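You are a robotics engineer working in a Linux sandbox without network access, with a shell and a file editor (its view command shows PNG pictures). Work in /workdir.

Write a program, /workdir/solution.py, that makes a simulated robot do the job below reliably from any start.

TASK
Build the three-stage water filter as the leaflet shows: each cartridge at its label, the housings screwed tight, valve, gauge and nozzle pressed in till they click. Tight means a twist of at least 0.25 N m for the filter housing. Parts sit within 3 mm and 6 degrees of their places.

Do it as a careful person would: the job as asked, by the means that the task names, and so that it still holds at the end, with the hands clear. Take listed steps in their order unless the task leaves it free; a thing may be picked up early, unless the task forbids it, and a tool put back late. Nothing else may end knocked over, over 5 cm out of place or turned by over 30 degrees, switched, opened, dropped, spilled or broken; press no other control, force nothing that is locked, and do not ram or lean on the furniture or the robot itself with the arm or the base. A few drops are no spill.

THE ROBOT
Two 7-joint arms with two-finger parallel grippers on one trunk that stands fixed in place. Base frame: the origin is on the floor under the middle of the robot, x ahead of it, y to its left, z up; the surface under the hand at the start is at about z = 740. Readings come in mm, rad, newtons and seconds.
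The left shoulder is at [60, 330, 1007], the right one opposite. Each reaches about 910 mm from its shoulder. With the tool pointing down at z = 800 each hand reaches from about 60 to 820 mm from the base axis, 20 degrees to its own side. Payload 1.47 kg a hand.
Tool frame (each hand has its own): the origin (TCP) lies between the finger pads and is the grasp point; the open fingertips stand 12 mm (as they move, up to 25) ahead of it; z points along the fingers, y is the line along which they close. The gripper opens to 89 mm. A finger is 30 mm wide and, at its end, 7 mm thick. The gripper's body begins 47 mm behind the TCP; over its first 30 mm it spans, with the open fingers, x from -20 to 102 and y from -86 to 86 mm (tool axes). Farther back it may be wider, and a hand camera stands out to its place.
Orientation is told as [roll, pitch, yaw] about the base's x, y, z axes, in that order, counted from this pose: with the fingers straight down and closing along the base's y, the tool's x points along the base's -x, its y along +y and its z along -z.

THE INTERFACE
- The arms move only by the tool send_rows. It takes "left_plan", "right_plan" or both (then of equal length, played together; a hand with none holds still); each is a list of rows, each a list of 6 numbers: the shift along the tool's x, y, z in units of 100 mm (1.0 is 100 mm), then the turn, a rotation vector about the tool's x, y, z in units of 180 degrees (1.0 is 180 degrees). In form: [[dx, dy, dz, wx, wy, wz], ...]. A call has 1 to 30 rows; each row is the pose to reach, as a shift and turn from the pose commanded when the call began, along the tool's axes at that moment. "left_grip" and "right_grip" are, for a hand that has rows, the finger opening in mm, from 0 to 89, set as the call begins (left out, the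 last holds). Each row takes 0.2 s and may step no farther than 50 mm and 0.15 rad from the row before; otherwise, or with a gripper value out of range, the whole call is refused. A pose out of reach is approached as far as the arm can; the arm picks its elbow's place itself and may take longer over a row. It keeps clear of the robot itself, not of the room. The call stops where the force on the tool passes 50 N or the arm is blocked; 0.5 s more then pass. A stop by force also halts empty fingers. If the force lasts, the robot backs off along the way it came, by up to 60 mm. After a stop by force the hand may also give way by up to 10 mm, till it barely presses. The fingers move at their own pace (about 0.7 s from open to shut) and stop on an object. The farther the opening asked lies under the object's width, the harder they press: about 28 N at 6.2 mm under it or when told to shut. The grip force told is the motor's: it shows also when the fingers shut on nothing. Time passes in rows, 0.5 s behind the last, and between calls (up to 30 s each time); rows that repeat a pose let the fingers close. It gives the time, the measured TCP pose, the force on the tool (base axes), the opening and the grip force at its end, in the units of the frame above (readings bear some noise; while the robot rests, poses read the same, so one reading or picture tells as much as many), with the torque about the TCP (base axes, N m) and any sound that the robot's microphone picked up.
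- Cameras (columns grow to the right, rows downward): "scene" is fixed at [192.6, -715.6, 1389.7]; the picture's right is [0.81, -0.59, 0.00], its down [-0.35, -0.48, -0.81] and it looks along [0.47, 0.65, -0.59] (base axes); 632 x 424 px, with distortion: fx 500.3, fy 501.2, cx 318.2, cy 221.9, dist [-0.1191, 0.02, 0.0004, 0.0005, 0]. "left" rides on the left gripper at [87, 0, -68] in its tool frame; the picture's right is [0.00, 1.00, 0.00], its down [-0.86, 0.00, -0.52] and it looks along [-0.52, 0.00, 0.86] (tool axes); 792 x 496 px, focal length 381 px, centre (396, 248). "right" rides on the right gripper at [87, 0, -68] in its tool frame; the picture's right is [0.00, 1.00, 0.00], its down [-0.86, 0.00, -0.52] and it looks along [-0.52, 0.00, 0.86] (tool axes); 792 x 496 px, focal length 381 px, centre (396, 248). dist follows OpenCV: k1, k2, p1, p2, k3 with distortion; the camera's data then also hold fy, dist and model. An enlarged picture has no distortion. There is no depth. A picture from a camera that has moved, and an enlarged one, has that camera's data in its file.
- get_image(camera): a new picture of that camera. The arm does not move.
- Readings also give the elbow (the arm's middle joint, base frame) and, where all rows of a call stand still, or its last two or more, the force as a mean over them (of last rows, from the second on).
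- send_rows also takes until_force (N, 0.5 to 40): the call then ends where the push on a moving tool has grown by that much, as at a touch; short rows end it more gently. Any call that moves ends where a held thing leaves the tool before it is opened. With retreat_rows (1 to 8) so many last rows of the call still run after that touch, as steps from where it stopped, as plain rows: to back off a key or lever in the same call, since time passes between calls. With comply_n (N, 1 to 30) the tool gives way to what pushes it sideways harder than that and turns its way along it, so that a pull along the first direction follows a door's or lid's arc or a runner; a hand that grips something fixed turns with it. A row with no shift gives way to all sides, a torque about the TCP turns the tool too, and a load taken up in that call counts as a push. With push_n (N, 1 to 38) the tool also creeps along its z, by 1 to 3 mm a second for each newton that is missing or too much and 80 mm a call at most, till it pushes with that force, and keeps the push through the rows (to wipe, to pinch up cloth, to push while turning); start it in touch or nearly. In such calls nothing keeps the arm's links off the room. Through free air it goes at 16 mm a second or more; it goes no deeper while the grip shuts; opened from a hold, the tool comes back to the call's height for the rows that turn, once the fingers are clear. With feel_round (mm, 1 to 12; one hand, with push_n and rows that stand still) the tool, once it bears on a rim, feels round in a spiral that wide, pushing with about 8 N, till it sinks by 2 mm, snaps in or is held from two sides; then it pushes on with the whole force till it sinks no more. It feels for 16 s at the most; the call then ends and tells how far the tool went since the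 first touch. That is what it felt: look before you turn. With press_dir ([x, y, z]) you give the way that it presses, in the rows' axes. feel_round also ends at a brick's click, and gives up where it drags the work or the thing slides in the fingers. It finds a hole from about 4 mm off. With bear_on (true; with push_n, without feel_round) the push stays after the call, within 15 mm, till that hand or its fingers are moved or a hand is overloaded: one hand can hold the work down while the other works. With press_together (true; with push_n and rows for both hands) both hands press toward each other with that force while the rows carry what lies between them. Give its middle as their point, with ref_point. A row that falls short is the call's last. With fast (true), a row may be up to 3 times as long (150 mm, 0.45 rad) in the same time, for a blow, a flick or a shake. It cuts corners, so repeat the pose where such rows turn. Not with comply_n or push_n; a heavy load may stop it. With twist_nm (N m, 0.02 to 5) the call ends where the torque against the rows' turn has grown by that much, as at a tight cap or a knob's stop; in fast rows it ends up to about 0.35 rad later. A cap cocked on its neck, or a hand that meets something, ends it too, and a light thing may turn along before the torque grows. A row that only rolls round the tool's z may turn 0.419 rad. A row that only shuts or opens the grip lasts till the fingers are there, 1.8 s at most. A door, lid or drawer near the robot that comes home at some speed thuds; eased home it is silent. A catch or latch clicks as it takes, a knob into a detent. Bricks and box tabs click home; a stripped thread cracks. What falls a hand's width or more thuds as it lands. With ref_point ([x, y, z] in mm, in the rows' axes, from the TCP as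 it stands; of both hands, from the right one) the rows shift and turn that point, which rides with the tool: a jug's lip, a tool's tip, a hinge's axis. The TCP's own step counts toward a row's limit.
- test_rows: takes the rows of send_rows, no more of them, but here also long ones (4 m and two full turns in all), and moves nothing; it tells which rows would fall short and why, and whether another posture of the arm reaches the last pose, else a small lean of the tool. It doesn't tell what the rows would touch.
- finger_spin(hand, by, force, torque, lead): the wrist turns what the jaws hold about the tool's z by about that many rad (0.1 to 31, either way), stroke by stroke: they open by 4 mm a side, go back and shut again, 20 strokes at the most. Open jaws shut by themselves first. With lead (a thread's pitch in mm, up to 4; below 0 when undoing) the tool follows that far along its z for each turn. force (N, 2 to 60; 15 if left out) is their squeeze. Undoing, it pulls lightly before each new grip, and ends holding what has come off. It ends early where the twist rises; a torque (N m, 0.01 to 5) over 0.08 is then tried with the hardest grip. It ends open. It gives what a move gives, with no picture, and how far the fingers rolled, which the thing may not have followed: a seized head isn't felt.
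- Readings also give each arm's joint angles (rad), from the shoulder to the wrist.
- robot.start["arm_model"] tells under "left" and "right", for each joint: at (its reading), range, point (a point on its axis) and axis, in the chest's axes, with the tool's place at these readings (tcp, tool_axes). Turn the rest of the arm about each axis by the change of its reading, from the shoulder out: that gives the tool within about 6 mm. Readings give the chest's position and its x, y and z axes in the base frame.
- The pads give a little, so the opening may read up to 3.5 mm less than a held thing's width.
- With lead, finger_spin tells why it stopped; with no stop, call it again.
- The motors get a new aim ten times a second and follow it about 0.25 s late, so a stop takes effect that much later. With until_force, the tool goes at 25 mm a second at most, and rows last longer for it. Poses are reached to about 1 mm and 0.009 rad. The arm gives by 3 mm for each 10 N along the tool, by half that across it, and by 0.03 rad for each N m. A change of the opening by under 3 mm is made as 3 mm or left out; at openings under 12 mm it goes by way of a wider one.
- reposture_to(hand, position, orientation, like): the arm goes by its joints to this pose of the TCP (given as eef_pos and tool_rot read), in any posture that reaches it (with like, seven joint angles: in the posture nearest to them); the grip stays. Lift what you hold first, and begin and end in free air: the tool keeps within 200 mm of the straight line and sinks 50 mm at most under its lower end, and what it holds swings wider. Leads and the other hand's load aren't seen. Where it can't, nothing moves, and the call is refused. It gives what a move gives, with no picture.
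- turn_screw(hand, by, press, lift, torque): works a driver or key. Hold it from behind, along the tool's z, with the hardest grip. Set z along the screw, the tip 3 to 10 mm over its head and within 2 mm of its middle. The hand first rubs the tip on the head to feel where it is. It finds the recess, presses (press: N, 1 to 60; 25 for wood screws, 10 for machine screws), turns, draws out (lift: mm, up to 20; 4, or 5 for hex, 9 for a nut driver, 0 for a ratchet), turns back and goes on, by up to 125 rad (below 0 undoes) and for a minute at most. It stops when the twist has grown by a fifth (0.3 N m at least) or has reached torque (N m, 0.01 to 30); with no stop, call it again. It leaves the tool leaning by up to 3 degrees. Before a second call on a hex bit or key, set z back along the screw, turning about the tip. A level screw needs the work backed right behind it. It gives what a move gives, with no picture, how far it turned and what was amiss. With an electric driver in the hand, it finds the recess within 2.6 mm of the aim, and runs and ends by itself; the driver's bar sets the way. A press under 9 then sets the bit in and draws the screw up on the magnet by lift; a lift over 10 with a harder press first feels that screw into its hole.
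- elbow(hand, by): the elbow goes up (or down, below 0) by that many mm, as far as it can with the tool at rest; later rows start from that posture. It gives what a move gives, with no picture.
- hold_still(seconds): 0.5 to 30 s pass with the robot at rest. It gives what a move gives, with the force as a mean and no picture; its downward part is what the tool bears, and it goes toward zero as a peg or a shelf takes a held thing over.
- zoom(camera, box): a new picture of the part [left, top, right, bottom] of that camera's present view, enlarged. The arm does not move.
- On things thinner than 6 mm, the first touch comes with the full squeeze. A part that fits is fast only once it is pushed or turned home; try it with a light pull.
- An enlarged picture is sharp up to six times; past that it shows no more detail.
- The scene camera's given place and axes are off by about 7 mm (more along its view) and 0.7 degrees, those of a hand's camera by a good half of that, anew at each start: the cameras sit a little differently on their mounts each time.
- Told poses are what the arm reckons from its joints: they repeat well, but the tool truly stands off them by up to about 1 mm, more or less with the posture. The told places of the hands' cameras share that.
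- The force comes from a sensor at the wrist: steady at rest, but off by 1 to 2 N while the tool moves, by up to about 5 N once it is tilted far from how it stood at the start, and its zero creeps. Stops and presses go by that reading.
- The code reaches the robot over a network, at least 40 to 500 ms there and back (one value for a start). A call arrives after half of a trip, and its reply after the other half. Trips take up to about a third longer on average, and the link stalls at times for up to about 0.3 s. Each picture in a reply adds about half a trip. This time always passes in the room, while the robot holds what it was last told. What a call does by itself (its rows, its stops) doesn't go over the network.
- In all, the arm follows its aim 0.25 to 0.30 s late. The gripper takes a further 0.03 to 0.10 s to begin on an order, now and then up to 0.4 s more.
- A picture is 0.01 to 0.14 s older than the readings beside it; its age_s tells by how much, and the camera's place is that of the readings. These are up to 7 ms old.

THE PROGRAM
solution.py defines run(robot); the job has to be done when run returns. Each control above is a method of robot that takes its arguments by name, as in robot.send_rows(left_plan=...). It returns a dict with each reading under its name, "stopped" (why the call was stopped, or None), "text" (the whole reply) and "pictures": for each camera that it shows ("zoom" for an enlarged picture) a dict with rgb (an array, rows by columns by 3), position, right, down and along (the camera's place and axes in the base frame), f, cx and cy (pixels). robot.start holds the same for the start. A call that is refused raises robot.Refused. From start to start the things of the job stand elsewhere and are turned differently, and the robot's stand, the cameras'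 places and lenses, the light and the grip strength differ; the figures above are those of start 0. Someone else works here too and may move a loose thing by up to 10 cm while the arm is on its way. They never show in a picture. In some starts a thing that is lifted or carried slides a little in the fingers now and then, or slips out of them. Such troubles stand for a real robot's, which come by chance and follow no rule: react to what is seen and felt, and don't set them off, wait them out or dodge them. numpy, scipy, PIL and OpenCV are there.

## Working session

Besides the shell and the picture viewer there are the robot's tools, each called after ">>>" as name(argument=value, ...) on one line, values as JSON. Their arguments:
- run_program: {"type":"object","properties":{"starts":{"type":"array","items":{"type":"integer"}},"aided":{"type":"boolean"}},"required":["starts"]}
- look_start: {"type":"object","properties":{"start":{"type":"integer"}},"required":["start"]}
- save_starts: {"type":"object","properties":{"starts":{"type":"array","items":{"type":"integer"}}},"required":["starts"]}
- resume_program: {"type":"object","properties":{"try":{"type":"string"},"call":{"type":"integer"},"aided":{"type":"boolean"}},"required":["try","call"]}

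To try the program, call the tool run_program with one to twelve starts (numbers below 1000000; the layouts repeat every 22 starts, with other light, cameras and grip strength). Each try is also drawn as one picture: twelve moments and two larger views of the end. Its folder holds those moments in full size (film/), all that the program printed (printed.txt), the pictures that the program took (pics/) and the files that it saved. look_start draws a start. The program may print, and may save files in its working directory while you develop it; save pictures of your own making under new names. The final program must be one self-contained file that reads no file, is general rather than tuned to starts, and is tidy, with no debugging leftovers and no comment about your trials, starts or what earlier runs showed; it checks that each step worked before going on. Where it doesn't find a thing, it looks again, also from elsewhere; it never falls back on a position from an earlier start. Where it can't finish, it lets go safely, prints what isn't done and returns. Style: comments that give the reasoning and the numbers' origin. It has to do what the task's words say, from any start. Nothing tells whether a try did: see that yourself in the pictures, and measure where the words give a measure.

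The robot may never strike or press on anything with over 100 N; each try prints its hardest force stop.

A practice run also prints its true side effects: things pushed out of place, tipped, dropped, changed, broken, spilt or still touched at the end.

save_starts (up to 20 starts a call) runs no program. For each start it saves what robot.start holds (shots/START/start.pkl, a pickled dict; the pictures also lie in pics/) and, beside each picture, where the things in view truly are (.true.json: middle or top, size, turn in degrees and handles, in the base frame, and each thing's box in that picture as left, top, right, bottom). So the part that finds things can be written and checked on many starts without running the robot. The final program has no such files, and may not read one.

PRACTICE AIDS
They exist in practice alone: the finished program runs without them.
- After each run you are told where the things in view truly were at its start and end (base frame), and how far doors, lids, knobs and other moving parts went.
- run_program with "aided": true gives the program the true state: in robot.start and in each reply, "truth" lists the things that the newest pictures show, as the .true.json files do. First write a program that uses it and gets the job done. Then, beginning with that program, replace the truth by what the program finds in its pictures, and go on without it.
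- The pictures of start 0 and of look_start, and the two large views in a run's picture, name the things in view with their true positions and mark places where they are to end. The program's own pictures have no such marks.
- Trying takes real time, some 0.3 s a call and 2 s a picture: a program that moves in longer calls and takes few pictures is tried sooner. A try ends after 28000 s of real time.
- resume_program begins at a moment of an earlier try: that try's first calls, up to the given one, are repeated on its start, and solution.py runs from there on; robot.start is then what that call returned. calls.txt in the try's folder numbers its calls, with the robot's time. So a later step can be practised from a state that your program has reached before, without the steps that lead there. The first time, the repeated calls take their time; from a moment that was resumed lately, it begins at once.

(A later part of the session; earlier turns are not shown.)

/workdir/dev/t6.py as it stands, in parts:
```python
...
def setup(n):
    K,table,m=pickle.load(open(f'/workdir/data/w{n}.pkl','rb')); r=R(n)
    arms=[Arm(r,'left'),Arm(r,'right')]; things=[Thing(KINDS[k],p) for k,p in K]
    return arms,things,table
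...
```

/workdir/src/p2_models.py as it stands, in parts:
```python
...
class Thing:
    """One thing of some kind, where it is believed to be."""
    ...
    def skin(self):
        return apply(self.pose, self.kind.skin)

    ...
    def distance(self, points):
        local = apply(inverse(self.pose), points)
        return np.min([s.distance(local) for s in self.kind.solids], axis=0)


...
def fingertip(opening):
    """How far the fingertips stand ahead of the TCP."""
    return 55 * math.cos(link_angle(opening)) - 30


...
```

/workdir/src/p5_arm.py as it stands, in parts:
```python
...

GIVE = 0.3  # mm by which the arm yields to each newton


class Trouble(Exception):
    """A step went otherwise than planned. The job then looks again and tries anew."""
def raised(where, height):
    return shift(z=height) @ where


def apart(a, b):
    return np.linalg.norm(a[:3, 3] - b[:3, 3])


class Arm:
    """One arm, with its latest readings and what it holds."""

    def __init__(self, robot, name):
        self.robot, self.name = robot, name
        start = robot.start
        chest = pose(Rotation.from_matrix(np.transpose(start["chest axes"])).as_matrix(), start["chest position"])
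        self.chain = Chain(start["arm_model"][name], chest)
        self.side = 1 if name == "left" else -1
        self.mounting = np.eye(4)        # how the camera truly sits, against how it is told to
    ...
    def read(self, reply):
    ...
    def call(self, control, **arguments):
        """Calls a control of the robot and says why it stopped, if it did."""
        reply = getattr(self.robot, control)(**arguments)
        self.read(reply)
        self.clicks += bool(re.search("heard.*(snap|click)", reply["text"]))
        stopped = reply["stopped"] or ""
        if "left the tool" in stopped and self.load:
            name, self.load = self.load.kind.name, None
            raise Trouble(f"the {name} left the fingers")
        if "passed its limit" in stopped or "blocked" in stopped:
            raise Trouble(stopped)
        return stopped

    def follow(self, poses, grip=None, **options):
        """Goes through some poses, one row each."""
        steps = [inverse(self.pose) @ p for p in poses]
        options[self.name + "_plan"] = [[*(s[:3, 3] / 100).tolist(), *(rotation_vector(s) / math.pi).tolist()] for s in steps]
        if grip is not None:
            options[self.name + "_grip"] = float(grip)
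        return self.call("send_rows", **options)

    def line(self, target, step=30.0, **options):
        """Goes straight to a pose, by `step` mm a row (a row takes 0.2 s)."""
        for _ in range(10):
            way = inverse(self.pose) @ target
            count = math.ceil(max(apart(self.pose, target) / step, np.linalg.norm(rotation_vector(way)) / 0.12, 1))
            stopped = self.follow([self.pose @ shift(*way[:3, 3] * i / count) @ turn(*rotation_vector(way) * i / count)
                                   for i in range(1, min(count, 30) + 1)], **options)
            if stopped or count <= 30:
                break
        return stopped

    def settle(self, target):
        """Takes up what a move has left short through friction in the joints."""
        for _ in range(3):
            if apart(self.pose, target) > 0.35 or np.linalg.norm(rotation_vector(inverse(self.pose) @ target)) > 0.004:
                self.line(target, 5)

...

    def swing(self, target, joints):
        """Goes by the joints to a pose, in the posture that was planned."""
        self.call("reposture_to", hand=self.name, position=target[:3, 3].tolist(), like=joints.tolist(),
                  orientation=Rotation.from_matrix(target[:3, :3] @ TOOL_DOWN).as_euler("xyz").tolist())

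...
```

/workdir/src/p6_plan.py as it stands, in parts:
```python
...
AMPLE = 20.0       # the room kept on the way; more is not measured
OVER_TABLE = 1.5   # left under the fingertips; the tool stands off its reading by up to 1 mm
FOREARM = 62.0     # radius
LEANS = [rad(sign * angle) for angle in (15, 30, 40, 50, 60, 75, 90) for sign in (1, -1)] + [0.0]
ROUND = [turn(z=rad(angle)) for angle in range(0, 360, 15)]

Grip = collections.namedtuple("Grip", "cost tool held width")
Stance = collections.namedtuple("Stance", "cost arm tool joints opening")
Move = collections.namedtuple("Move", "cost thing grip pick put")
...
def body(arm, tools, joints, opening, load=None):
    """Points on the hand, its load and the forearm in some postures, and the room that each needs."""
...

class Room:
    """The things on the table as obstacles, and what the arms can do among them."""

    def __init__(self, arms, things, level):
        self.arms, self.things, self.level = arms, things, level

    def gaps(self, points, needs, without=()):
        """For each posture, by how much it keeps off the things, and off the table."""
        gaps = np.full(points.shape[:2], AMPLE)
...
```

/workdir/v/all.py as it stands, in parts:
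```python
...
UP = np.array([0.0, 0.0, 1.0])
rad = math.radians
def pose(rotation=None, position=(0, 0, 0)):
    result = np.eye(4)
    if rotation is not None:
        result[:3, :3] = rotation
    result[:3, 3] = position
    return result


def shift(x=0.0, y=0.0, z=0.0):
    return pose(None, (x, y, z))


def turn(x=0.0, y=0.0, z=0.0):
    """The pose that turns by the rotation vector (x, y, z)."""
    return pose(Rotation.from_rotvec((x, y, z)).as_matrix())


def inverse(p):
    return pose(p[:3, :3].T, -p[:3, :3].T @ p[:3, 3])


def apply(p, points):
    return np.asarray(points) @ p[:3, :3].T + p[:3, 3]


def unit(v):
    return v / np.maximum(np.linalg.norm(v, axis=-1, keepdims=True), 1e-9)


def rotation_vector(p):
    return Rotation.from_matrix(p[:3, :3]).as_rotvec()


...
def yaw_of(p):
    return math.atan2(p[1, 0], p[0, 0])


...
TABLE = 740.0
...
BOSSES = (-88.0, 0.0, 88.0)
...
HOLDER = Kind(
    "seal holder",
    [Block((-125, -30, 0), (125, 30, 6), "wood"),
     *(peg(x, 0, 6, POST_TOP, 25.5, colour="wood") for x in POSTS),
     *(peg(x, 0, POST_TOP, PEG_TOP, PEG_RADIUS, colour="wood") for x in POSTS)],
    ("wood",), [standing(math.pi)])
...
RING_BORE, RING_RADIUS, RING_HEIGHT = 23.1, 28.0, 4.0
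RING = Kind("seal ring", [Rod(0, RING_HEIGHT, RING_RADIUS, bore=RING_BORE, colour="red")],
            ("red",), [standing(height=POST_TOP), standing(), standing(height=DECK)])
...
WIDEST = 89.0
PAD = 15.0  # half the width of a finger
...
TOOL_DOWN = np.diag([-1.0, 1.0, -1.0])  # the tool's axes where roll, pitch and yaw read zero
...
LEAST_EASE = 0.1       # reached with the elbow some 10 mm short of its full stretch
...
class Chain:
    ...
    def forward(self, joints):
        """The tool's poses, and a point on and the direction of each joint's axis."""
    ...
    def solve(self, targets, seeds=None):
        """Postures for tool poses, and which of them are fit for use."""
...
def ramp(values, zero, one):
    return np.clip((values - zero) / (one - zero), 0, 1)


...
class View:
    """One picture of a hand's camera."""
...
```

```bash
cd /workdir; cat dev/lib.py dev/t1.py dev/t2.py dev/t6.py dev/t7.py dev/t8.py dev/e7.py dev/xlib.py dev/tab.py; ls runs | tail -8
```

```text
import sys,pickle,time,glob,os
sys.path.insert(0,'/workdir/dev')
from sheet import sheet
PARTS=sorted(glob.glob('/workdir/src/p*.py'))
exec(compile(''.join(open(p).read() for p in PARTS),'/workdir/v/all.py','exec')); open('/workdir/v/all.py','w').write(''.join(open(p).read() for p in PARTS))
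np.set_printoptions(precision=2,suppress=True,linewidth=170)
def load(n):
    L=pickle.load(open(f'/workdir/data/s{n}.pkl','rb')); T={}
    for l in L:
        for t in l[4] or []: T[(t['name'],tuple(t['centre']))]=t
    return L[:-1],L[-1][3],list(T.values())
class FakeArm:
    def __init__(s,h): s.name=h; s.mounting=np.eye(4)
def views_of(L):
    arms={h:FakeArm(h) for h in('left','right')}; V=[]
    for tag,h,p,r,_ in L:
        a=arms[h]; a.pose=pose(Rotation.from_euler('xyz',r[h+'_tool_rot']).as_matrix()@TOOL_DOWN,r[h+'_eef_pos']); a.opening=r[h+'_grip_width']
        v=View(p,a); v.tag=tag; v.rgb=p['rgb']; V.append(v)
    return arms,V
def draw(v,things,crop=None,zoom=1):
    im=np.ascontiguousarray(v.rgb[...,::-1]).copy()
    if zoom!=1: im=cv2.resize(im,None,fx=zoom,fy=zoom,interpolation=cv2.INTER_CUBIC)
    for t in things:
        e=Edges(t,v,[o for o in things if o is not t]); d,w=e.nearest(3)
        for u,dd,ww in zip(e.pixels,d,w):
            u=(u+.5)*zoom-.5; cv2.circle(im,(int(u[0]*16),int(u[1]*16)),14,(0,255,0) if ww>.4 and abs(dd)<1.5 else (255,0,255),-1,cv2.LINE_AA,4)
    if crop is not None:
        c=(v.project(np.array([crop[0]]))[0][0]*zoom).astype(int); h=crop[1]
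        im=cv2.copyMakeBorder(im,2*h,2*h,2*h,2*h,0); c=np.clip(c,-h,np.array(v.size)*zoom+h-1).astype(int)+2*h; im=im[c[1]-h:c[1]+h,c[0]-h:c[0]+h].copy()
    return im
exec(open('/workdir/dev/lib.py').read())
ORDER=[LEAFLET,HOLDER,FITTING_BLOCK,TUBE_BLOCK,RING,RING,RING,*CARTRIDGES.values(),HOUSING,HOUSING,HOUSING,VALVE,GAUGE,NOZZLE,TUBE,TUBE,TUBE]
def world(n,verbose=True):
    t0=time.time(); L,st,T=load(n); arms,V=views_of(L); S=[v for v in V if v.tag=='survey']
    LOW,HIGH=(150,-1050),(1150,1050)
    P=Plan(S,[],LOW,HIGH); table=P.table(); m,M=P.search(MANIFOLD,table); s=f'{n}: M {m:.2f}'
    calibrate(list(arms.values()),M,V); s+=f' -> {M.pose[:2,3].round(1)} {math.degrees(yaw_of(M.pose)):.1f} {edge_share(M,V,[]):.2f}'
    known=[M]
    for k in ORDER:
        m,t=Plan(S,known,LOW,HIGH).search(k,table)
        if t is None: s+=f' {k.name[:6]}:NONE'; continue
        known.append(t); c=[np.linalg.norm(np.array(x['centre'])-t.middle) for x in T if x['name']==k.name]
        e=min(c) if c else -1
        s+=f' {k.name[0]}{k.name.split()[-1][0]}{100*m:.0f}'+(f'({e:.0f}!)' if e>3 else '')
    if os.environ.get('FALSE'): s+='\n     false:'+''.join(f' {k.name[0]}{k.name.split()[-1][0]}{100*Plan(S,known,LOW,HIGH).search(k,table)[0]:.0f}' for k in dict.fromkeys(ORDER))
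    print(s,f'{time.time()-t0:.0f}s',flush=True)
    pickle.dump(([(t.kind.name,t.pose) for t in known],table,{h:a.mounting for h,a in arms.items()}),open(f'/workdir/data/w{n}.pkl','wb'))
    return V,known
if __name__=='__main__':
    for n in map(int,sys.argv[1:]): V,known=world(n)
    sheet([draw(v,known) for v in (V[2],V[6],V[8],V[-1])],'/workdir/v/a.png',cols=2,scale=1)
exec(open('/workdir/dev/lib.py').read())
KINDS={k.name:k for k in [MANIFOLD,LEAFLET,HOLDER,FITTING_BLOCK,TUBE_BLOCK,RING,TUBE,*CARTRIDGES.values(),HOUSING,VALVE,GAUGE,NOZZLE]}
def state(n):
    L,st,T=load(n); arms,V=views_of(L); K,table,m=pickle.load(open(f'/workdir/data/w{n}.pkl','rb'))
    for h in arms: arms[h].mounting=m[h]
    for v in V: v.align()
    return V,[Thing(KINDS[k],p) for k,p in K],table,T,st
exec(open('/workdir/dev/lib.py').read())
KINDS={k.name:k for k in [MANIFOLD,LEAFLET,HOLDER,FITTING_BLOCK,TUBE_BLOCK,RING,TUBE,*CARTRIDGES.values(),HOUSING,VALVE,GAUGE,NOZZLE]}
class R:
    def __init__(s,n): s.start=pickle.load(open(f'/workdir/shots/{n}/start.pkl','rb'))
def setup(n):
    K,table,m=pickle.load(open(f'/workdir/data/w{n}.pkl','rb')); r=R(n)
    arms=[Arm(r,'left'),Arm(r,'right')]; things=[Thing(KINDS[k],p) for k,p in K]
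    return arms,things,table
def lean(T): return round(math.degrees(math.acos(min(1,-T[2,2]))))
if __name__=='__main__':
  for n in map(int,sys.argv[1:]):
    arms,things,table=setup(n); room=Room(arms,things,TABLE); M=things[0].pose; s=f'{n}:'; t0=time.time()
    for t,x in zip([t for t in things if t.kind is RING],BOSSES): t.pose=M@shift(x,0,30); t.fitted=True
    early={k:any(room.pick(t,*p) for p in room.picks(t)) for k in(VALVE,GAUGE,NOZZLE) for t in things if t.kind is k}
    steps=[(TUBE,shift(x,0,30),30) for x in BOSSES]+[(k,shift(x,0,44),90) for k,x in zip(CARTRIDGES.values(),BOSSES)]+[(HOUSING,shift(x,0,41),92) for x in BOSSES]+[(k,shift(*p,41.5),30) for k,p in((VALVE,VALVE_PORT),(GAUGE,GAUGE_PORT),(NOZZLE,NOZZLE_PORT))]
    for k,seat,rise in steps:
        seat=M@seat; best=None
        for t in things:
            if t.kind is k and not t.fitted:
                m=room.move(t,lambda arm,g: room.best_stance(arm,[seat@r@inverse(g.held) for r in ROUND],g.width,rise,[t])); last=t
                if m and(not best or m.cost<best.cost): best=m
        s+=f' {k.name[0]}{k.name.split()[-1][0]}'
        if best: s+=f'{best.pick.arm.name[0].upper()}{lean(best.pick.tool)}/{lean(best.put.tool)}({best.cost:.1f})'; last=best.thing
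        else: s+='-NONE'+('' if any(room.pick(last,*p) for p in room.picks(last)) else '-nopick'+('' if early.get(k,1) else '-never'))
        last.pose=seat@shift(z={HOUSING:-7,VALVE:-9.5,GAUGE:-9.5}.get(k,0)); last.fitted=True
    print(s,f'{time.time()-t0:.0f}s',flush=True)
exec(open('/workdir/dev/t6.py').read().split("if __name__")[0])
def top(things,extra=(),box=(640,-420,960,260),s=1.1):
    im=np.full((int((box[2]-box[0])*s),int((box[3]-box[1])*s),3),235,np.uint8)
    col={'blue':(200,100,30),'wood':(90,160,200),'red':(0,0,220),'white':(150,150,150),'dark':(30,30,30),'orange':(0,120,255)}
    for t in things:
        P=t.skin; o=np.argsort(P[:,2])
        for p,c in zip(P[o],t.kind.colours[o]): cv2.circle(im,(int((box[3]-p[1])*s),int((box[2]-p[0])*s)),int(2 if t.kind.radius<60 else 5),col.get(c,(90,130,90)),-1)
    for P in extra:
        for p in P: cv2.circle(im,(int((box[3]-p[1])*s),int((box[2]-p[0])*s)),1,(255,0,255),-1)
    return im
if __name__=='__main__':
  ims=[];lab=[]
  for n in (1,2,4,5,6,7,10,11,13,15,16,18,19,20,21):
    arms,things,table=setup(n); room=Room(arms,things,TABLE); s=f'{n}'
    for t in things:
        if t.kind in(VALVE,GAUGE,NOZZLE):
            P=room.picks(t)
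            if not any(room.pick(t,*p) for p in P):
                s+=f' {t.kind.name.split()[1]}:{len(P)}'
                for a in arms:
                    d=(t.middle-a.chain.shoulder)[:2]; s+=f' {np.linalg.norm(d):.0f}@{math.degrees(math.acos(abs(unit(d)@t.pose[:2,2]))):.0f}'
    print(s); ims.append(top(things,box=(660,-400,940,120),s=1)); lab.append(s)
  sheet(ims,'v/a.png',cols=3,labels=lab)
exec(open('/workdir/dev/t7.py').read().split("\nif __name__")[0])
def best_pick(room,t,grips):
    best=None; P=room.picks(grips)
    for p in P:
        if best and best[0].cost<=p[0]: break
        s=room.pick(t,*p)
        if s and(not best or s.cost<best[0].cost): best=s,p[2]
    return best,len(P)
ims=[];lab=[]
for n in map(int,sys.argv[2:]):
    arms,things,table=setup(n); room=Room(arms,things,TABLE); s=f'{n}'; t0=time.time(); ex=[]
    for t in things:
        if t.kind in(VALVE,GAUGE,NOZZLE) and not best_pick(room,t,rod_grips(t))[0]:
            s+=f' {t.kind.name.split()[1]}'
            for f in (loose_grips,turning_grips):
                b,k=best_pick(room,t,f(t))
                if b:
                    s+=f' {f.__name__[0]}{b[0].arm.name[0].upper()}{lean(b[0].tool)}w{b[1].width:.0f}o{b[0].opening:.0f}c{b[0].cost:.1f}'; P=apply(b[0].tool,probe(round(b[0].opening))[0]); ex.append(P[P[:,2]<765]); break
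                else: s+=f' {f.__name__[0]}-({k})'
    print(s,f'{time.time()-t0:.0f}s',flush=True); ims.append(top(things,ex,box=(660,-400,940,120),s=1)); lab.append(s)
sheet(ims,sys.argv[1],cols=3,labels=lab)
def run(robot):
    b=XBot(robot)
    CAM=np.array([87,0,-68.]); 
    def look(A,eye,yaw,tilt,tag):
        T=down(0,0,0,yaw,tilt); T=shift(*(np.array(eye)-T[:3,:3]@CAM))@T
        q,ok=A.chain.solve(T)
        if not ok[0]: print('skip',A.h,tag,q.round(2)); return False
        try: A.rep(T)
        except robot.Refused as e: print('refused',tag,e); return False
        b.last=robot.hold_still(seconds=0.5); A.shot(tag)
        if np.abs(A.q-q[0]).max()>0.1: print('joints differ',tag,(A.q-q[0]).round(2))
        return True
    def park(A): A.rep(down(250,480 if A.h=='left' else -480,1130))
    try:
        for A in (b.L,b.R): A.by(z=max(0,1110-A.pose[2,3])); park(A)
        for A,s in((b.L,1),(b.R,-1)):
            for x,y in((480,560),(780,520),(780,170),(480,170)): look(A,(x,s*y,1200),180,31,'survey')
            park(A)
        acc=0;cnt=0
        for _,h,p,_,_ in b.log:
            F=pose(np.column_stack([p['right'],p['down'],p['along']]),p['position']); K=np.array([[p['f'],0,p['cx']],[0,p['f'],p['cy']],[0,0,1]])
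            H=K@inverse(F)[:3]@np.array([[4,0,200],[0,4,-900],[0,0,770],[0,0,1.]]); im=p['rgb'].astype(np.float32)
            m=np.dstack([(im[...,2]>1.5*im[...,0]+10),np.ones(im.shape[:2])]).astype(np.float32)
            acc=acc+cv2.warpPerspective(m,H,(220,450),flags=cv2.WARP_INVERSE_MAP|cv2.INTER_LINEAR)
        n,lab,st,c=cv2.connectedComponentsWithStats((acc[...,0]/(acc[...,1]+.3)>.5).astype(np.uint8)); k=1+st[1:,4].argmax(); M=c[k]*4+(200,-900); print('manifold',M.round())
        for A,s in((b.L,1),(b.R,-1)):
            for yaw,tilt in((180,45),(260,0),(180,0),(100,0)):
                T=down(0,0,0,yaw,tilt); d=T[:3,:3]@np.array([-.518,0,.855])
                look(A,np.r_[M+(0,s*50),770]-270*d,yaw,tilt,'calib')
            A.by(z=80); park(A)
    finally:
        b.log.append(('start',None,None,{k:v for k,v in robot.start.items() if k!='pictures'},None)); b.save()
import pickle
class XArm:
    def __init__(s,bot,h):
        s.bot,s.h=bot,h; st=bot.r.start
        s.chain=Chain(bot.model[h],pose(None,st['chest position']))
    @property
    def pose(s): r=s.bot.last; return pose(Rotation.from_euler('xyz',r[s.h+'_tool_rot']).as_matrix()@TOOL_DOWN,r[s.h+'_eef_pos'])
    @property
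    def q(s): return np.array(s.bot.last[s.h+'_joint angles'])
    def say(s,tag):
        r=s.bot.last; h=s.h
        print(tag,'t',r['time'],r[h+'_eef_pos'],'F',r[h+'_wrist_force'],'T',r[h+'_ft_torque'],'w',r[h+'_grip_width'],r[h+'_grip_force'],'|',(r['stopped'] or '')[:75],[l for l in r['text'].split('\n') if not l.startswith(('left_','right_','chest','time','left joints','right joints','stopped'))] or '')
    def rows(s,T,grip=None,**kw):
        b=inverse(s.pose); a={s.h+'_plan':[[float(x) for x in np.r_[(b@t)[:3,3]/100,rotation_vector(b@t)/math.pi]] for t in T]}
        if grip is not None: a[s.h+'_grip']=float(grip)
        s.bot.last=s.bot.r.send_rows(**a,**kw); return s.bot.last
    def line(s,T,step=35,hold=0,**kw):
        P=s.pose; d=inverse(P)@T; w=rotation_vector(d); n=min(30-hold,max(1,math.ceil(max(np.linalg.norm(d[:3,3])/step,np.linalg.norm(w)/0.12))))
        return s.rows([P@shift(*d[:3,3]*i/n)@turn(*w*i/n) for i in range(1,n+1)]+[T]*hold,**kw)
    def by(s,x=0,y=0,z=0,**kw): return s.line(shift(x,y,z)@s.pose,**kw)
    def grip(s,w): return s.rows([s.pose],grip=w)
    def rep(s,T):
        q,ok=s.chain.solve(T); assert ok[0],q
        s.bot.last=s.bot.r.reposture_to(hand=s.h,position=[float(x) for x in T[:3,3]],orientation=[float(x) for x in Rotation.from_matrix(T[:3,:3]@TOOL_DOWN).as_euler('xyz')],like=[float(x) for x in q[0]])
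    def shot(s,name,z=None,c=(396,248)):
        R=s.bot.r
        r=R.zoom(camera=s.h,box=[int(c[0]-396/z),int(c[1]-248/z),int(c[0]+396/z),int(c[1]+248/z)]) if z else R.get_image(camera=s.h)
        pic=r['pictures']['zoom' if z else s.h]
        s.bot.log.append((name,s.h,pic,{k:v for k,v in s.bot.last.items() if k not in('pictures','truth','text')},r.get('truth')))
        return r
class XBot:
    def __init__(s,r):
        s.r=r; s.last=r.start; s.log=[]; s.model=r.start.get('arm_model') or pickle.load(open('/workdir/shots/0/start.pkl','rb'))['arm_model']
        s.L=XArm(s,'left'); s.R=XArm(s,'right')
    def truth(s,name,r=None):
        print('  TRUTH',[(t['name'],t['centre'],t['yaw'],t['tilt']) for t in (r or s.last).get('truth',[]) if name in t['name']])
    def save(s): pickle.dump(s.log,open('log.pkl','wb'))
def down(x,y,z,yaw=180,tilt=0):
    """camera toward yaw-180; tilt>0 puts the camera on the upper side"""
    return shift(x,y,z)@turn(z=rad(yaw))@pose(TOOL_DOWN)@turn(y=rad(tilt))
import json,glob,math,numpy as np,pickle
def truth(n):
    out={}
    for c in('scene','left','right'):
        for t in json.load(open(f'/workdir/shots/{n}/pics/000_{c}.true.json'))['things']:
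            out[(t['name'],tuple(t['centre']))]=t
    return list(out.values())
if __name__=='__main__':
  for n in range(22):
    T=truth(n); s=''
    for key,ab in(('ring','R'),('tube','T'),('cartr','C'),('housing','H'),('valve','V'),('gauge','G'),('nozzle','N')):
        L=[t for t in T if key in t['name'] and 'block' not in t['name']]
        s+=' '+ab+':'+','.join('%d%s'%(math.hypot(t['centre'][0]-60,abs(t['centre'][1])-330),'' if t['tilt']<5 else '_' ) for t in L)
    print(n,s)
  print({t['name'] for n in range(22) for t in truth(n)})
  st=pickle.load(open('/workdir/shots/0/start.pkl','rb')); print(st['arm_model']['left']['range'])
031_start14
031_start15
031_start16
031_start17
031_start18
031_start19
031_start20
031_start21
```

```bash
cd /workdir; cat dev/ringlib.py dev/e4.py dev/e5.py dev/e6.py dev/t4.py dev/t5.py dev/sheet.py
```

```text
def tipof(w): return 12+math.sqrt(55**2-(35.5-(89-w)/2)**2)-42
class Rig:
    def __init__(s,robot):
        s.r=robot; s.b=XBot(robot); s.R=R=s.b.R
        old=R.rows
        def rows(*a,**k):
            r=old(*a,**k)
            if r['stopped'] and 'left the tool' not in r['stopped'] and 'asked' not in r['stopped']: R.say('!!')
            return r
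        R.rows=rows
        s.b.L.rep(down(300,450,1100)); R.rep(down(596,-309,900,188)); s.ring(np.zeros(2))
    def post(s,i):
        a=rad(s.h['yaw']); return np.array(s.h['centre'][:2])+(i-1)*90*np.array([-math.sin(a),math.cos(a)])
    def ring(s,p,tag=None):
        r=(s.R.shot(tag,2,(396,330)) if tag else s.r.get_image(camera='right'))['truth']
        t=min((t for t in r if 'ring' in t['name']),key=lambda t:np.linalg.norm(np.array(t['centre'])[:2]-p[:2]))
        s.h=([t for t in r if 'holder' in t['name']] or [s.h])[0]
        return np.array(t['centre']),t['tilt']
    def state(s):
        l=s.b.last; return (l['right_eef_pos'][2],l['right_grip_width'],l['right_grip_force'],l['right_wrist_force'][2])
    def ready(s,i):
        R=s.R
        for n in range(3):
            R.line(down(*s.post(i),850,188),grip=68); c,t=s.ring(s.post(i)); d=c[:2]-s.post(i)
            if abs(c[2]-760)<.5 and min(t,180-t)<=1: return c
            if np.linalg.norm(d)>16 or n==2: return None
            yaw=(math.degrees(math.atan2(d[1],d[0]))+90-98)%180+98
            R.line(down(*s.post(i),800,yaw),grip=89); R.line(down(*s.post(i),765,yaw),step=10); R.line(down(*s.post(i),772,yaw),grip=57); R.grip(70); R.by(z=50)
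    def carry_drop(s,i,boss=False,w=27):
        R=s.R
        R.by(z=30); R.line(down(*s.post(i),860,188)); R.by(x=-80); R.by(x=80)
        c,t=s.ring(s.post(i)); rel=apply(inverse(R.pose),c); held=c[2]>800
        if not held: return f'LOST {(c[:2]-s.post(i)).round()} {t}'
        out=f'HELD rel {rel.round(1)} tilt {t} {s.state()[1:3]}'
        post,top=(np.array([640,-30+88*(i-1)]),784) if boss else (s.post(i),761)
        d=(R.pose[:3,3]-c)[:2]
        R.line(down(*(post+d),850,188)); R.line(down(*(post+d),top+1.5+tipof(w),188),step=12,hold=1); R.grip(64); R.by(z=60)
        c,t=s.ring(post); return out+f' -> {(c-np.r_[post,772 if boss else 760]).round()} {t}'
def run(robot):
    g=Rig(robot); R=g.R
    V=[('roll',53,10,6),('push',),('roll',53,14,7),('push',),('roll',53.5,10,7),('push',),('roll',52.5,12,6),('push',),('roll',53,8,6),('push',),('roll',53,12,8),('push',)]
    try:
      for k,m in enumerate(V):
        i=k%3; c=g.ready(i)
        if c is None: continue
        x,y=c[:2]; T=down(x,y,776.5,188); u,v=T[:3,0],T[:3,1]; post=np.r_[g.post(i),0]
        if m[0]=='roll':
            R.line(down(x,y,800,188),step=25,grip=66); R.line(T,step=8,hold=1); R.grip(m[1])
            pivot=c+26*v; ax=np.cross(UP,v)
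            P=[shift(*(pivot+m[3]*v*max(0,2*s-1)))@turn(*ax*rad(m[2])*min(1,1.5*s))@shift(*-pivot)@T for s in np.linspace(0,1,9)[1:]]
            R.rows(P); s1=g.state(); R.grip(72)
        else:
            at=lambda r,z: down(*(post+(40-r)*v+(z+tipof(80))*UP),188)
            R.line(at(33,780),step=25,grip=80); R.line(at(33,752),step=8,hold=1); R.line(at(27,752.5),step=3)
            R.rows([at(27-6.5*s,752.5+9.3*s) for s in np.linspace(0,1,7)[1:]]); s1=g.state()
        R.by(z=50)
        c,t=g.ring(g.post(i)); off=c[:2]-g.post(i); t=min(t,180-t)
        out=f'{k} {m} {s1} cocked {off.round()} z {c[2]} tilt {t} holder {(g.post(i)-post[:2]).round()}'
        if 4<t and np.linalg.norm(off)<20:
            e=np.r_[unit(off),0]; yaw=(math.degrees(math.atan2(e[1],e[0]))+90-98)%180+98
            p=c-23.6*math.cos(rad(t))*e
            R.line(down(p[0],p[1],805,yaw),step=15,grip=20); R.line(down(p[0],p[1],761.3+tipof(9),yaw),step=5,hold=1); R.grip(0)
            R.by(z=12,step=3); R.by(z=60)
            c,t=g.ring(g.post(i)); rel=apply(inverse(R.pose),c); out+=f' rel {rel.round(1)} tilt {t} {g.state()[1]}'
            if c[2]>800:
                post,top=g.post(i),761
                dd=(R.pose[:3,3]-c)[:2]
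                R.line(down(*(post+dd),top+30+tipof(9),yaw),step=15); R.line(down(*(post+dd),top+tipof(9),yaw),step=3,until_force=2); R.grip(20); R.by(z=60)
        print(out)
    finally: g.b.save()
def tipof(w): return 12+math.sqrt(55**2-(35.5-(89-w)/2)**2)-42
def run(robot):
    b=XBot(robot); R=b.R; L=b.L
    def tr(A,name,tag,z=None):
        r=A.shot(tag,z,(396,300)); T=[(t['centre'],t['yaw'],t['tilt']) for t in r['truth'] if name in t['name']]; print('   ',T); return T[0] if T else None
    try:
        L.rep(down(300,450,1100))
        zdir=np.array([math.cos(rad(174)),math.sin(rad(174)),0]); O=pose(np.column_stack([np.cross(UP,zdir),UP,zdir]),np.array([894.5,-244.8,749.5])-33*zdir)
        G=down(894.5,-244.8,749.5,174,50)@shift(10,0,5.3-tipof(19))
        R.rep(shift(z=90)@G@shift(z=-30)); R.grip(40); R.line(shift(z=25)@G); tr(R,'nozzle','pre'); R.line(G,step=6,until_force=8); R.grip(0); R.say('grip')
        R.by(z=90); tr(R,'nozzle','lifted'); H=inverse(G)@O
        opts=[]
        for psi in range(0,360,15):
            T=shift(640,-198,786)@turn(z=rad(psi))@inverse(H); q,ok=R.chain.solve([T,shift(z=100)@T])
            if ok.all(): opts.append((psi,T,q[0])); print(psi,T[:3,2].round(2),q[0].round(2))
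        psi,T,q=min(opts,key=lambda o:abs(o[2][4])+abs(o[2][5]-1.2)-2*o[1][1,2])
        R.rep(shift(z=100)@T); R.line(shift(z=12)@T); c,yaw,tilt=tr(R,'nozzle','hover')
        ax=np.array(c[:2])-10.2*np.array([math.cos(rad(yaw)),math.sin(rad(yaw))]); print('axis',ax,psi)
        R.by(640-ax[0],-198-ax[1],0); tr(R,'nozzle','hover2',2)
        R.by(z=-28,step=2,until_force=4); R.say('down'); tr(R,'nozzle','down',2)
    finally: b.save()
def run(robot):
    b=XBot(robot); R=b.R; L=b.L
    def tr(A,name,tag,z=None):
        r=A.shot(tag,z,(396,300)); T=[(t['centre'],t['yaw'],t['tilt']) for t in r['truth'] if name in t['name']]; print('   ',T); return T[0] if T else None
    try:
        R.grip(40); tr(R,'nozzle','open',2); R.line(R.pose@shift(z=-70)); tr(R,'nozzle','back')
        # from above: closing axis square to the spout; camera away from the housing
        G=down(640,-198,781.5+34+10,180,0)
        R.rep(shift(z=110)@G); R.line(shift(z=60)@G); tr(R,'nozzle','above')
        R.line(G,step=8,until_force=5); R.say('at'); R.grip(0); R.say('grip'); tr(R,'nozzle','held')
        for i in range(3):
            R.line(R.pose@turn(z=-rad(15)),twist_nm=0.5); R.say('twist'); tr(R,'nozzle','tw')
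        R.rows([R.pose]*20,push_n=20); R.say('push'); tr(R,'nozzle','pushed')
        for i in range(3):
            R.line(R.pose@turn(z=-rad(14)),twist_nm=0.5); R.say('twist'); tr(R,'nozzle','tw')
    finally: b.save()
exec(open('/workdir/dev/t2.py').read())
ims=[]
for n in map(int,sys.argv[2:]):
    V,K,table,T,st=state(n)
    for x in T:
        if sys.argv[1] in x['name'] and 'block' not in x['name']:
            c=np.array(x['centre'],float); vs=sorted([v for v in V[:8] if v.sees(c[None])[0]],key=lambda v:np.linalg.norm(v.eye-c))[:2]
            for v in vs: ims.append(draw(v,[],(c,130),3))
sheet(ims,'/workdir/v/a.png',cols=6)
exec(open('/workdir/dev/t2.py').read())
ims=[]
for n in map(int,sys.argv[2:]):
    V,K,table,T,st=state(n)
    for t in K:
        if sys.argv[1] in t.kind.name and 'block' not in t.kind.name:
            O=[k for k in K if k is not t]; vs=best_views(t,V[:8],O,3); print(n,np.round([(edge_share(t,[v],O) or 0,colour_shares(t,[v],O)[0]) for v in vs],2).tolist(), t.middle, [x['centre'] for x in T if x['name']==t.kind.name])
            for v in vs: ims.append(draw(v,[t],(t.middle,130),3))
sheet(ims,'/workdir/v/a.png',cols=6)
import cv2,numpy as np,pickle,sys
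def sheet(ims,out,cols=2,scale=1,labels=None):
    ims=[cv2.resize(i,None,fx=scale,fy=scale,interpolation=cv2.INTER_AREA) if scale!=1 else i.copy() for i in ims]
    H=max(i.shape[0] for i in ims);W=max(i.shape[1] for i in ims)
    rows=(len(ims)+cols-1)//cols
    S=np.zeros((rows*H,cols*W,3),np.uint8)
    for k,i in enumerate(ims):
        if labels: cv2.putText(i,str(labels[k]),(4,16),0,0.55,(0,255,255),1,cv2.LINE_AA)
        S[k//cols*H:k//cols*H+i.shape[0],k%cols*W:k%cols*W+i.shape[1]]=i
    cv2.imwrite(out,S)
```

View /workdir/start0/pics/000_scene.png

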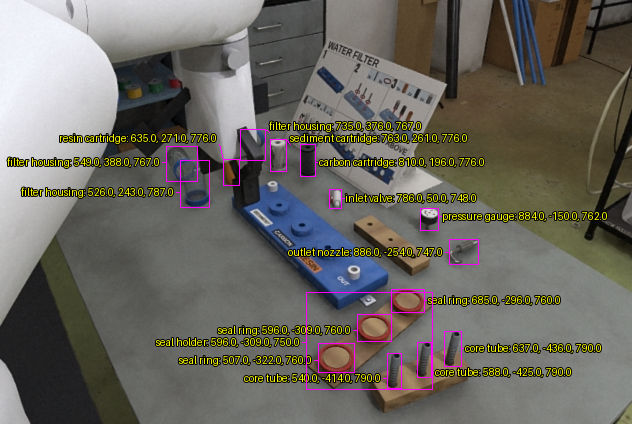

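```bash
cd /workdir; python3 - <<'EOF'
import re
s=open('src/p6_plan.py').read()
head=s[:s.index('class Room:')]
head=head.replace('''Stance = collections.namedtuple("Stance", "cost arm tool joints opening")''','''Stance = collections.namedtuple("Stance", "cost arm tool joints opening back")''')
head=head.replace('''FOREARM = 62.0     # radius
''','''FOREARM = 62.0     # radius
HOVER = 70.0       # from this far above its grip the hand's camera sees a thing whole
CRUISE = TABLE + 105  # no loose thing reaches up to here, wherever it may have been moved
''')
room='''def ring_tool(centre, side, attitude, reach, opening):
    """The tool with its outer pad `reach` from a centre, and its lowest corner at that centre's
    height. A leaning finger meets the ring only with the part of its end that is near that corner."""
    slope = attitude[2, 0]
    corner = -math.copysign(PAD, slope)
    bearing = corner * (1 - min(1, 3 / max(abs(slope) * 2 * PAD, 1e-6)))
    tool = shift(*centre + (reach - opening / 2) * side) @ attitude @ shift(-bearing, 0, -fingertip(opening))
    return raised(tool, (bearing - corner) * slope)


def ring_grips(thing, sides):
    """Grips on a ring's wall, which leave it round. The fingertips stand 3 mm over what the ring
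    lies on; they feel their way from there."""
    for (cost, side), half, lean in itertools.product(sides, (0, math.pi), (0, 8, -8, 16, -16, 24, -24)):
        attitude = turn(z=math.atan2(side[1], side[0]) + math.pi / 2 + half) @ pose(TOOL_DOWN) @ turn(y=rad(lean))
        centre = thing.pose[:3, 3].copy()
        centre[2] += 3 - RING_RADIUS * side @ thing.pose[:3, 2]
        tool = ring_tool(centre, side, attitude, RING_RADIUS * abs(thing.pose[2, 2]) + 5.6, 20)
        level = shift(*thing.pose[:2, 3], centre[2] - 3)
        yield Grip(cost + abs(lean) / 8, tool, inverse(tool) @ level, 6)


class Room:
    """The things on the table as obstacles, and what the arms can do among them."""

    def __init__(self, arms, things, cruise=CRUISE):
        self.arms, self.things, self.cruise = arms, things, cruise

    def gaps(self, points, needs, without):
        """For each posture, by how much it keeps off the things, and how low it reaches."""
        gaps = np.full(points.shape[:2], AMPLE)
        needs = np.broadcast_to(needs, gaps.shape)
        under = points[..., 2] - needs
        for thing in self.things:
            if thing is not without:
                near = under < thing.skin[:, 2].max() + AMPLE
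                near[near] = np.linalg.norm(points[near] - thing.middle, axis=1) < thing.kind.radius + needs[near] + AMPLE
                if near.any():
                    gaps[near] = np.minimum(gaps[near], thing.distance(points[near]) - needs[near])
        return gaps.min(1), under.min(1)

    @staticmethod
    def reachable(arm, tools, rise):
        """For the tool poses that an arm reaches, also from `rise` above: the strain, index and posture."""
        tools = np.reshape(tools, (-1, 4, 4))
        joints, good = arm.chain.solve(tools)
        strain = np.zeros(len(tools))
        if good.any():
            higher, fine = arm.chain.solve(raised(tools[good], rise), joints[good])
            ease = np.minimum(arm.chain.ease(joints[good]), arm.chain.ease(higher))
            down = -tools[good, 2, 2]
            strain[good] = (ramp(ease, 0.2, LEAST_EASE) + 0.15 * np.abs(joints[good, 4]) + 0.1 * np.abs(joints[good, 2])
                            + 0.5 * ramp(np.abs(joints[good, 6]), 2.6, 3) + 0.4 * (1 - down) + ramp(down, 0.5, 0))
            good[good] = fine
        return [(strain[i], i, joints[i]) for i in np.flatnonzero(good)]

    def stance(self, cost, arm, tool, joints, thing, grip):
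        """An arm with its fingers open round a thing, if they have room for that and a way out:
        straight up, or first back along the fingers, which also lets a low hand's camera see it."""
        own = Thing(thing.kind, tool @ grip.held)
        for play, penalty in ((14, 0), (7, 0.6)):
            opening = min(grip.width + play, WIDEST)
            points, needs = body(arm, tool, joints, opening)
            (gap,), (lowest,) = self.gaps(points, needs, thing)
            for back in ((0, 45) if tool[2, 2] < -0.45 else (45, 0)) if gap > 0 and lowest > TABLE - 1 else ():
                way = [-back * share * tool[:3, 2] for share in (0, 0.33, 0.67, 1) if back or not share]
                moved = points + np.array(way + [way[-1] + height * UP for height in (12, 24, 36, 48)])[:, None]
                if (thing.kind is RING or (own.distance(moved) - needs).min() > 0) and self.gaps(moved, needs, thing)[0].min() > 0:
                    return Stance(cost + penalty + 0.8 * ramp(gap, 6, 0), arm, tool, joints, opening, back)
        return None

    def put(self, arm, thing, grip, goals, rise):
        """The easiest stance for setting a thing down in one of some poses, each with its cost."""
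        tools = [where @ inverse(grip.held) for _, where in goals]
        best = None
        for cost, i, joints in sorted(((strain + goals[i][0], i, joints) for strain, i, joints in self.reachable(arm, tools, rise)),
                                      key=lambda entry: entry[0]):
            if best and best.cost <= cost:
                break
            stance = self.stance(cost, arm, tools[i], joints, thing, grip)
            if stance and (not best or stance.cost < best.cost):
                best = stance
        return best

    def move(self, thing, grips, goals, rise, limit=9.0):
        """The cheapest way to take a thing to one of some poses, if there is one under `limit`."""
        grips, best, puts = list(grips), None, {}
        picks = [(grips[i].cost + strain, arm, grips[i], joints) for arm in self.arms if grips
                 for strain, i, joints in self.reachable(arm, [grip.tool for grip in grips], HOVER)]
        for cost, arm, grip, joints in sorted(picks, key=lambda entry: entry[0]):
            if cost + 0.1 > limit:
                break
            pick = self.stance(cost, arm, grip.tool, joints, thing, grip)
            if pick and pick.cost < limit:
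                # Grips that hold the thing's axis alike fare alike at the goal.
                key = arm, *np.round(grip.held[:3, 2], 2), *np.round(grip.held[:3, 3])
                if key not in puts:
                    puts[key] = self.put(arm, thing, grip, goals, rise)
                if puts[key] and pick.cost + puts[key].cost < limit:
                    limit = pick.cost + puts[key].cost
                    best = Move(limit, thing, grip, pick, puts[key])
        return best

    def clearance(self, arm, tools, joints):
        """For an arm as it is now, with its load, in some postures: the room round it, and its
        height over the cruising level."""
        load = apply(arm.held, arm.load.kind.skin) if arm.load else None
        gaps, lowest = self.gaps(*body(arm, tools, joints, arm.opening, load), arm.load)
        return np.array([gaps, np.minimum(lowest - self.cruise, AMPLE)])

    def clear_above(self, arm, tool, joints):
        """The lowest pose straight above this one that has ample room, or else has most, and its posture."""
        tools = np.array([raised(tool, height) for height in range(0, 241, 15)])
        postures, good = arm.chain.solve(tools, joints)
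        good[0] = True
        worth = (1, 0.1) @ np.minimum(self.clearance(arm, tools, postures), AMPLE - 1)
        best = np.where(np.logical_and.accumulate(good), worth, -np.inf).argmax()
        return tools[best], postures[best]

    def straight(self, arm, tool, joints):
        """Whether a pose is so near, and the way there so free, that the tool can go straight."""
        if np.abs(joints - arm.joints).max() > 0.5 or apart(arm.pose, tool) > 120:
            return False
        postures = np.linspace(arm.joints, joints, 8)
        gaps = self.clearance(arm, [partway(arm.pose, tool, share) for share in np.linspace(0, 1, 8)], postures)[0]
        return gaps.min() > min(gaps[0], gaps[-1], 6) - 1

    def route(self, arm, goal):
        """Postures that lead from the arm's own to `goal`, with room all along the straight lines
        between their joint angles: the shortest way over some stops that lie higher or nearer."""
        ends = np.array([arm.joints, goal])
        seeds = np.repeat([*ends, ends.mean(0)], 10, 0)
        tools = arm.chain.forward(seeds)[0]
        inward = unit((arm.chain.shoulder - tools[:, :3, 3]) * (1, 1, 0))
        for tool, way, (up, back) in zip(tools, inward, itertools.cycle(itertools.product((25, 60, 120, 220, 330), (0, 140)))):
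            tool[:3, 3] += up * UP + back * way
        stops, good = arm.chain.solve(tools, seeds)
        stops = np.vstack([ends, stops[good], arm.chain.solve(parking(arm))[0]])
        least = np.minimum(self.clearance(arm, arm.chain.forward(ends)[0], ends).min(1) - 4, (AMPLE - 5, 0))
        lengths = np.linalg.norm((stops[:, None] - stops) * (1, 1, 0.7, 1, 0.4, 0.4, 0.15), axis=2)

        def free(a, b):
            postures = np.linspace(stops[a], stops[b], int(lengths[a, b] / 0.04) + 3)
            return all((self.clearance(arm, arm.chain.forward(some)[0], some).min(1) > least).all()
                       for some in (postures[::4], postures))

        heap, done = [(0, 0, [0])], set()
        while heap:
            _, length, path = heapq.heappop(heap)
            here = path[-1]
            if here in done or here and not free(path[-2], here):
                continue
            if here == 1:
                return stops[path[1:]]
            done.add(here)
            for onward in set(range(len(stops))) - done:
                longer = length + lengths[here, onward] + 0.1
                heapq.heappush(heap, (longer + lengths[onward, 1], longer, path + [onward]))
        raise Trouble(f"the {arm.name} arm has no free way to its goal")


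def parking(arm):
    """Beside the robot's chest: out of the other arm's way and sight, and above the leaflet."""
    return shift(250, 480 * arm.side, 1130) @ turn(z=math.pi) @ pose(TOOL_DOWN)
'''
open('src/p6_plan.py','w').write(head+room)

s=open('src/p5_arm.py').read()
s=s.replace('''class Arm:
    """One arm''','''def twisted(a, b):
    return np.linalg.norm(rotation_vector(inverse(a) @ b))


def partway(a, b, share):
    way = inverse(a) @ b
    return a @ shift(*share * way[:3, 3]) @ turn(*share * rotation_vector(way))


class Arm:
    """One arm''')
s=s.replace('''            way = inverse(self.pose) @ target
            count = math.ceil(max(apart(self.pose, target) / step, np.linalg.norm(rotation_vector(way)) / 0.12, 1))
            stopped = self.follow([self.pose @ shift(*way[:3, 3] * i / count) @ turn(*rotation_vector(way) * i / count)
                                   for i in range(1, min(count, 30) + 1)], **options)
''','''            count = math.ceil(max(apart(self.pose, target) / step, twisted(self.pose, target) / 0.12, 1))
            stopped = self.follow([partway(self.pose, target, (i + 1) / count) for i in range(min(count, 30))], **options)
''')
s=s.replace('''np.linalg.norm(rotation_vector(inverse(self.pose) @ target)) > 0.004''','''twisted(self.pose, target) > 0.004''')
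s=s.replace('''        if "left the tool" in stopped and self.load:
''','''        if self.load and ("left the tool" in stopped or self.opening < 2):
''')
s=s[:s.index('    def swing(')]+'''    def swing(self, joints):
        """Goes by the joints to a posture, in stages so short that the arm keeps to the planned way."""
        for stage in np.linspace(self.joints, joints, 2 + int(np.abs((joints - self.joints) * STRIDE).max()))[1:]:
            tool = self.chain.forward(stage)[0][0]
            try:
                self.call("reposture_to", hand=self.name, position=tool[:3, 3].tolist(), like=stage.tolist(),
                          orientation=Rotation.from_matrix(tool[:3, :3] @ TOOL_DOWN).as_euler("xyz").tolist())
            except self.robot.Refused:
                self.line(tool)

    def picture(self):
        return View(self.robot.get_image(camera=self.name)["pictures"][self.name], self)
'''
s=s.replace('''GIVE = 0.3  # mm by which the arm yields to each newton
''','''GIVE = 0.3  # mm by which the arm yields to each newton
STRIDE = np.array([1, 1, 1, 1, 0.7, 0.7, 0.4])  # stages for each radian that a joint goes
''')
open('src/p5_arm.py','w').write(s)
EOF
cat > dev/t9.py <<'EOF'
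exec(open('/workdir/dev/t6.py').read().split("if __name__")[0])
for n in range(22):
    arms,things,table=setup(n); M=things[0].pose
    H=[t for t in things if t.kind is HOLDER][0]
    print(n,'rings',[[int(np.linalg.norm((t.middle-a.chain.shoulder)[:2])) for a in arms] for t in things if t.kind is RING],'bosses',[[int(np.linalg.norm((apply(M,(x,0,0))-a.chain.shoulder)[:2])) for a in arms] for x in BOSSES],'holder yaw',round(math.degrees(yaw_of(H.pose))), 'table',table.min(0).round(),table.max(0).round())
EOF
python3 dev/t9.py
```

```text
0 rings [[883, 626], [833, 536], [789, 447]] bosses [[640, 698], [682, 653], [732, 617]] holder yaw 9 table [ 218. -822.] [1038.  558.]
1 rings [[720, 478], [780, 567], [845, 656]] bosses [[605, 759], [636, 705], [677, 660]] holder yaw 2 table [ 250. -514.] [1038.  650.]
2 rings [[913, 512], [1023, 690], [965, 601]] bosses [[689, 647], [741, 613], [798, 591]] holder yaw -180 table [ 242. -782.] [1038.  446.]
3 rings [[915, 664], [862, 575], [816, 486]] bosses [[639, 696], [681, 651], [731, 615]] holder yaw 8 table [ 246. -610.] [1038.  542.]
4 rings [[891, 621], [824, 533], [761, 444]] bosses [[641, 698], [683, 653], [733, 618]] holder yaw -6 table [ 250. -606.] [1038.  550.]
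5 rings [[940, 711], [878, 621], [822, 531]] bosses [[640, 698], [682, 653], [732, 617]] holder yaw 4 table [ 250. -602.] [1038.  554.]
6 rings [[935, 630], [880, 541], [831, 451]] bosses [[664, 671], [710, 631], [765, 602]] holder yaw 2 table [ 250. -782.] [1038.  502.]
7 rings [[876, 478], [926, 567], [982, 656]] bosses [[690, 648], [741, 614], [798, 591]] holder yaw -179 table [ 250. -714.] [1038.  450.]
8 rings [[666, 638], [753, 705], [841, 778]] bosses [[920, 554], [851, 549], [786, 557]] holder yaw 164 table [ 214. -898.] [1002.  274.]
9 rings [[922, 670], [831, 493], [873, 581]] bosses [[640, 697], [682, 652], [733, 616]] holder yaw 11 table [ 246. -610.] [1038.  546.]
10 rings [[943, 676], [805, 499], [872, 587]] bosses [[642, 698], [684, 653], [734, 618]] holder yaw 172 table [ 250. -614.] [1042.  554.]
11 rings [[867, 501], [981, 681], [921, 591]] bosses [[663, 671], [710, 631], [764, 602]] holder yaw -179 table [ 218. -862.] [1042.  502.]
12 rings [[865, 702], [799, 613], [738, 525]] bosses [[604, 756], [635, 703], [675, 657]] holder yaw 3 table [ 242. -514.] [1038.  646.]
13 rings [[835, 663], [722, 484], [775, 573]] bosses [[605, 758], [635, 705], [676, 659]] holder yaw 7 table [ 218. -550.] [1038.  654.]
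14 rings [[881, 664], [816, 574], [755, 485]] bosses [[622, 727], [658, 678], [704, 637]] holder yaw 0 table [ 218. -566.] [1042.  606.]
15 rings [[841, 518], [960, 698], [898, 608]] bosses [[640, 697], [682, 652], [733, 617]] holder yaw 1 table [ 250. -710.] [1042.  546.]
16 rings [[810, 511], [935, 691], [870, 601]] bosses [[641, 698], [683, 653], [733, 618]] holder yaw 0 table [ 242. -694.] [1042.  558.]
17 rings [[867, 591], [804, 501], [935, 680]] bosses [[640, 697], [682, 653], [732, 617]] holder yaw -4 table [ 218. -842.] [1038.  546.]
18 rings [[919, 725], [761, 559], [839, 641]] bosses [[605, 757], [636, 704], [677, 658]] holder yaw 167 table [ 254. -510.] [1038.  642.]
19 rings [[947, 689], [825, 509], [884, 599]] bosses [[639, 697], [681, 652], [732, 616]] holder yaw 0 table [ 246. -606.] [1038.  542.]
20 rings [[823, 621], [757, 533], [696, 446]] bosses [[604, 757], [635, 704], [676, 658]] holder yaw -1 table [ 246. -526.] [1038.  654.]
21 rings [[901, 599], [820, 517], [741, 437]] bosses [[639, 696], [681, 651], [731, 616]] holder yaw 157 table [ 250. -610.] [1038.  546.]
```

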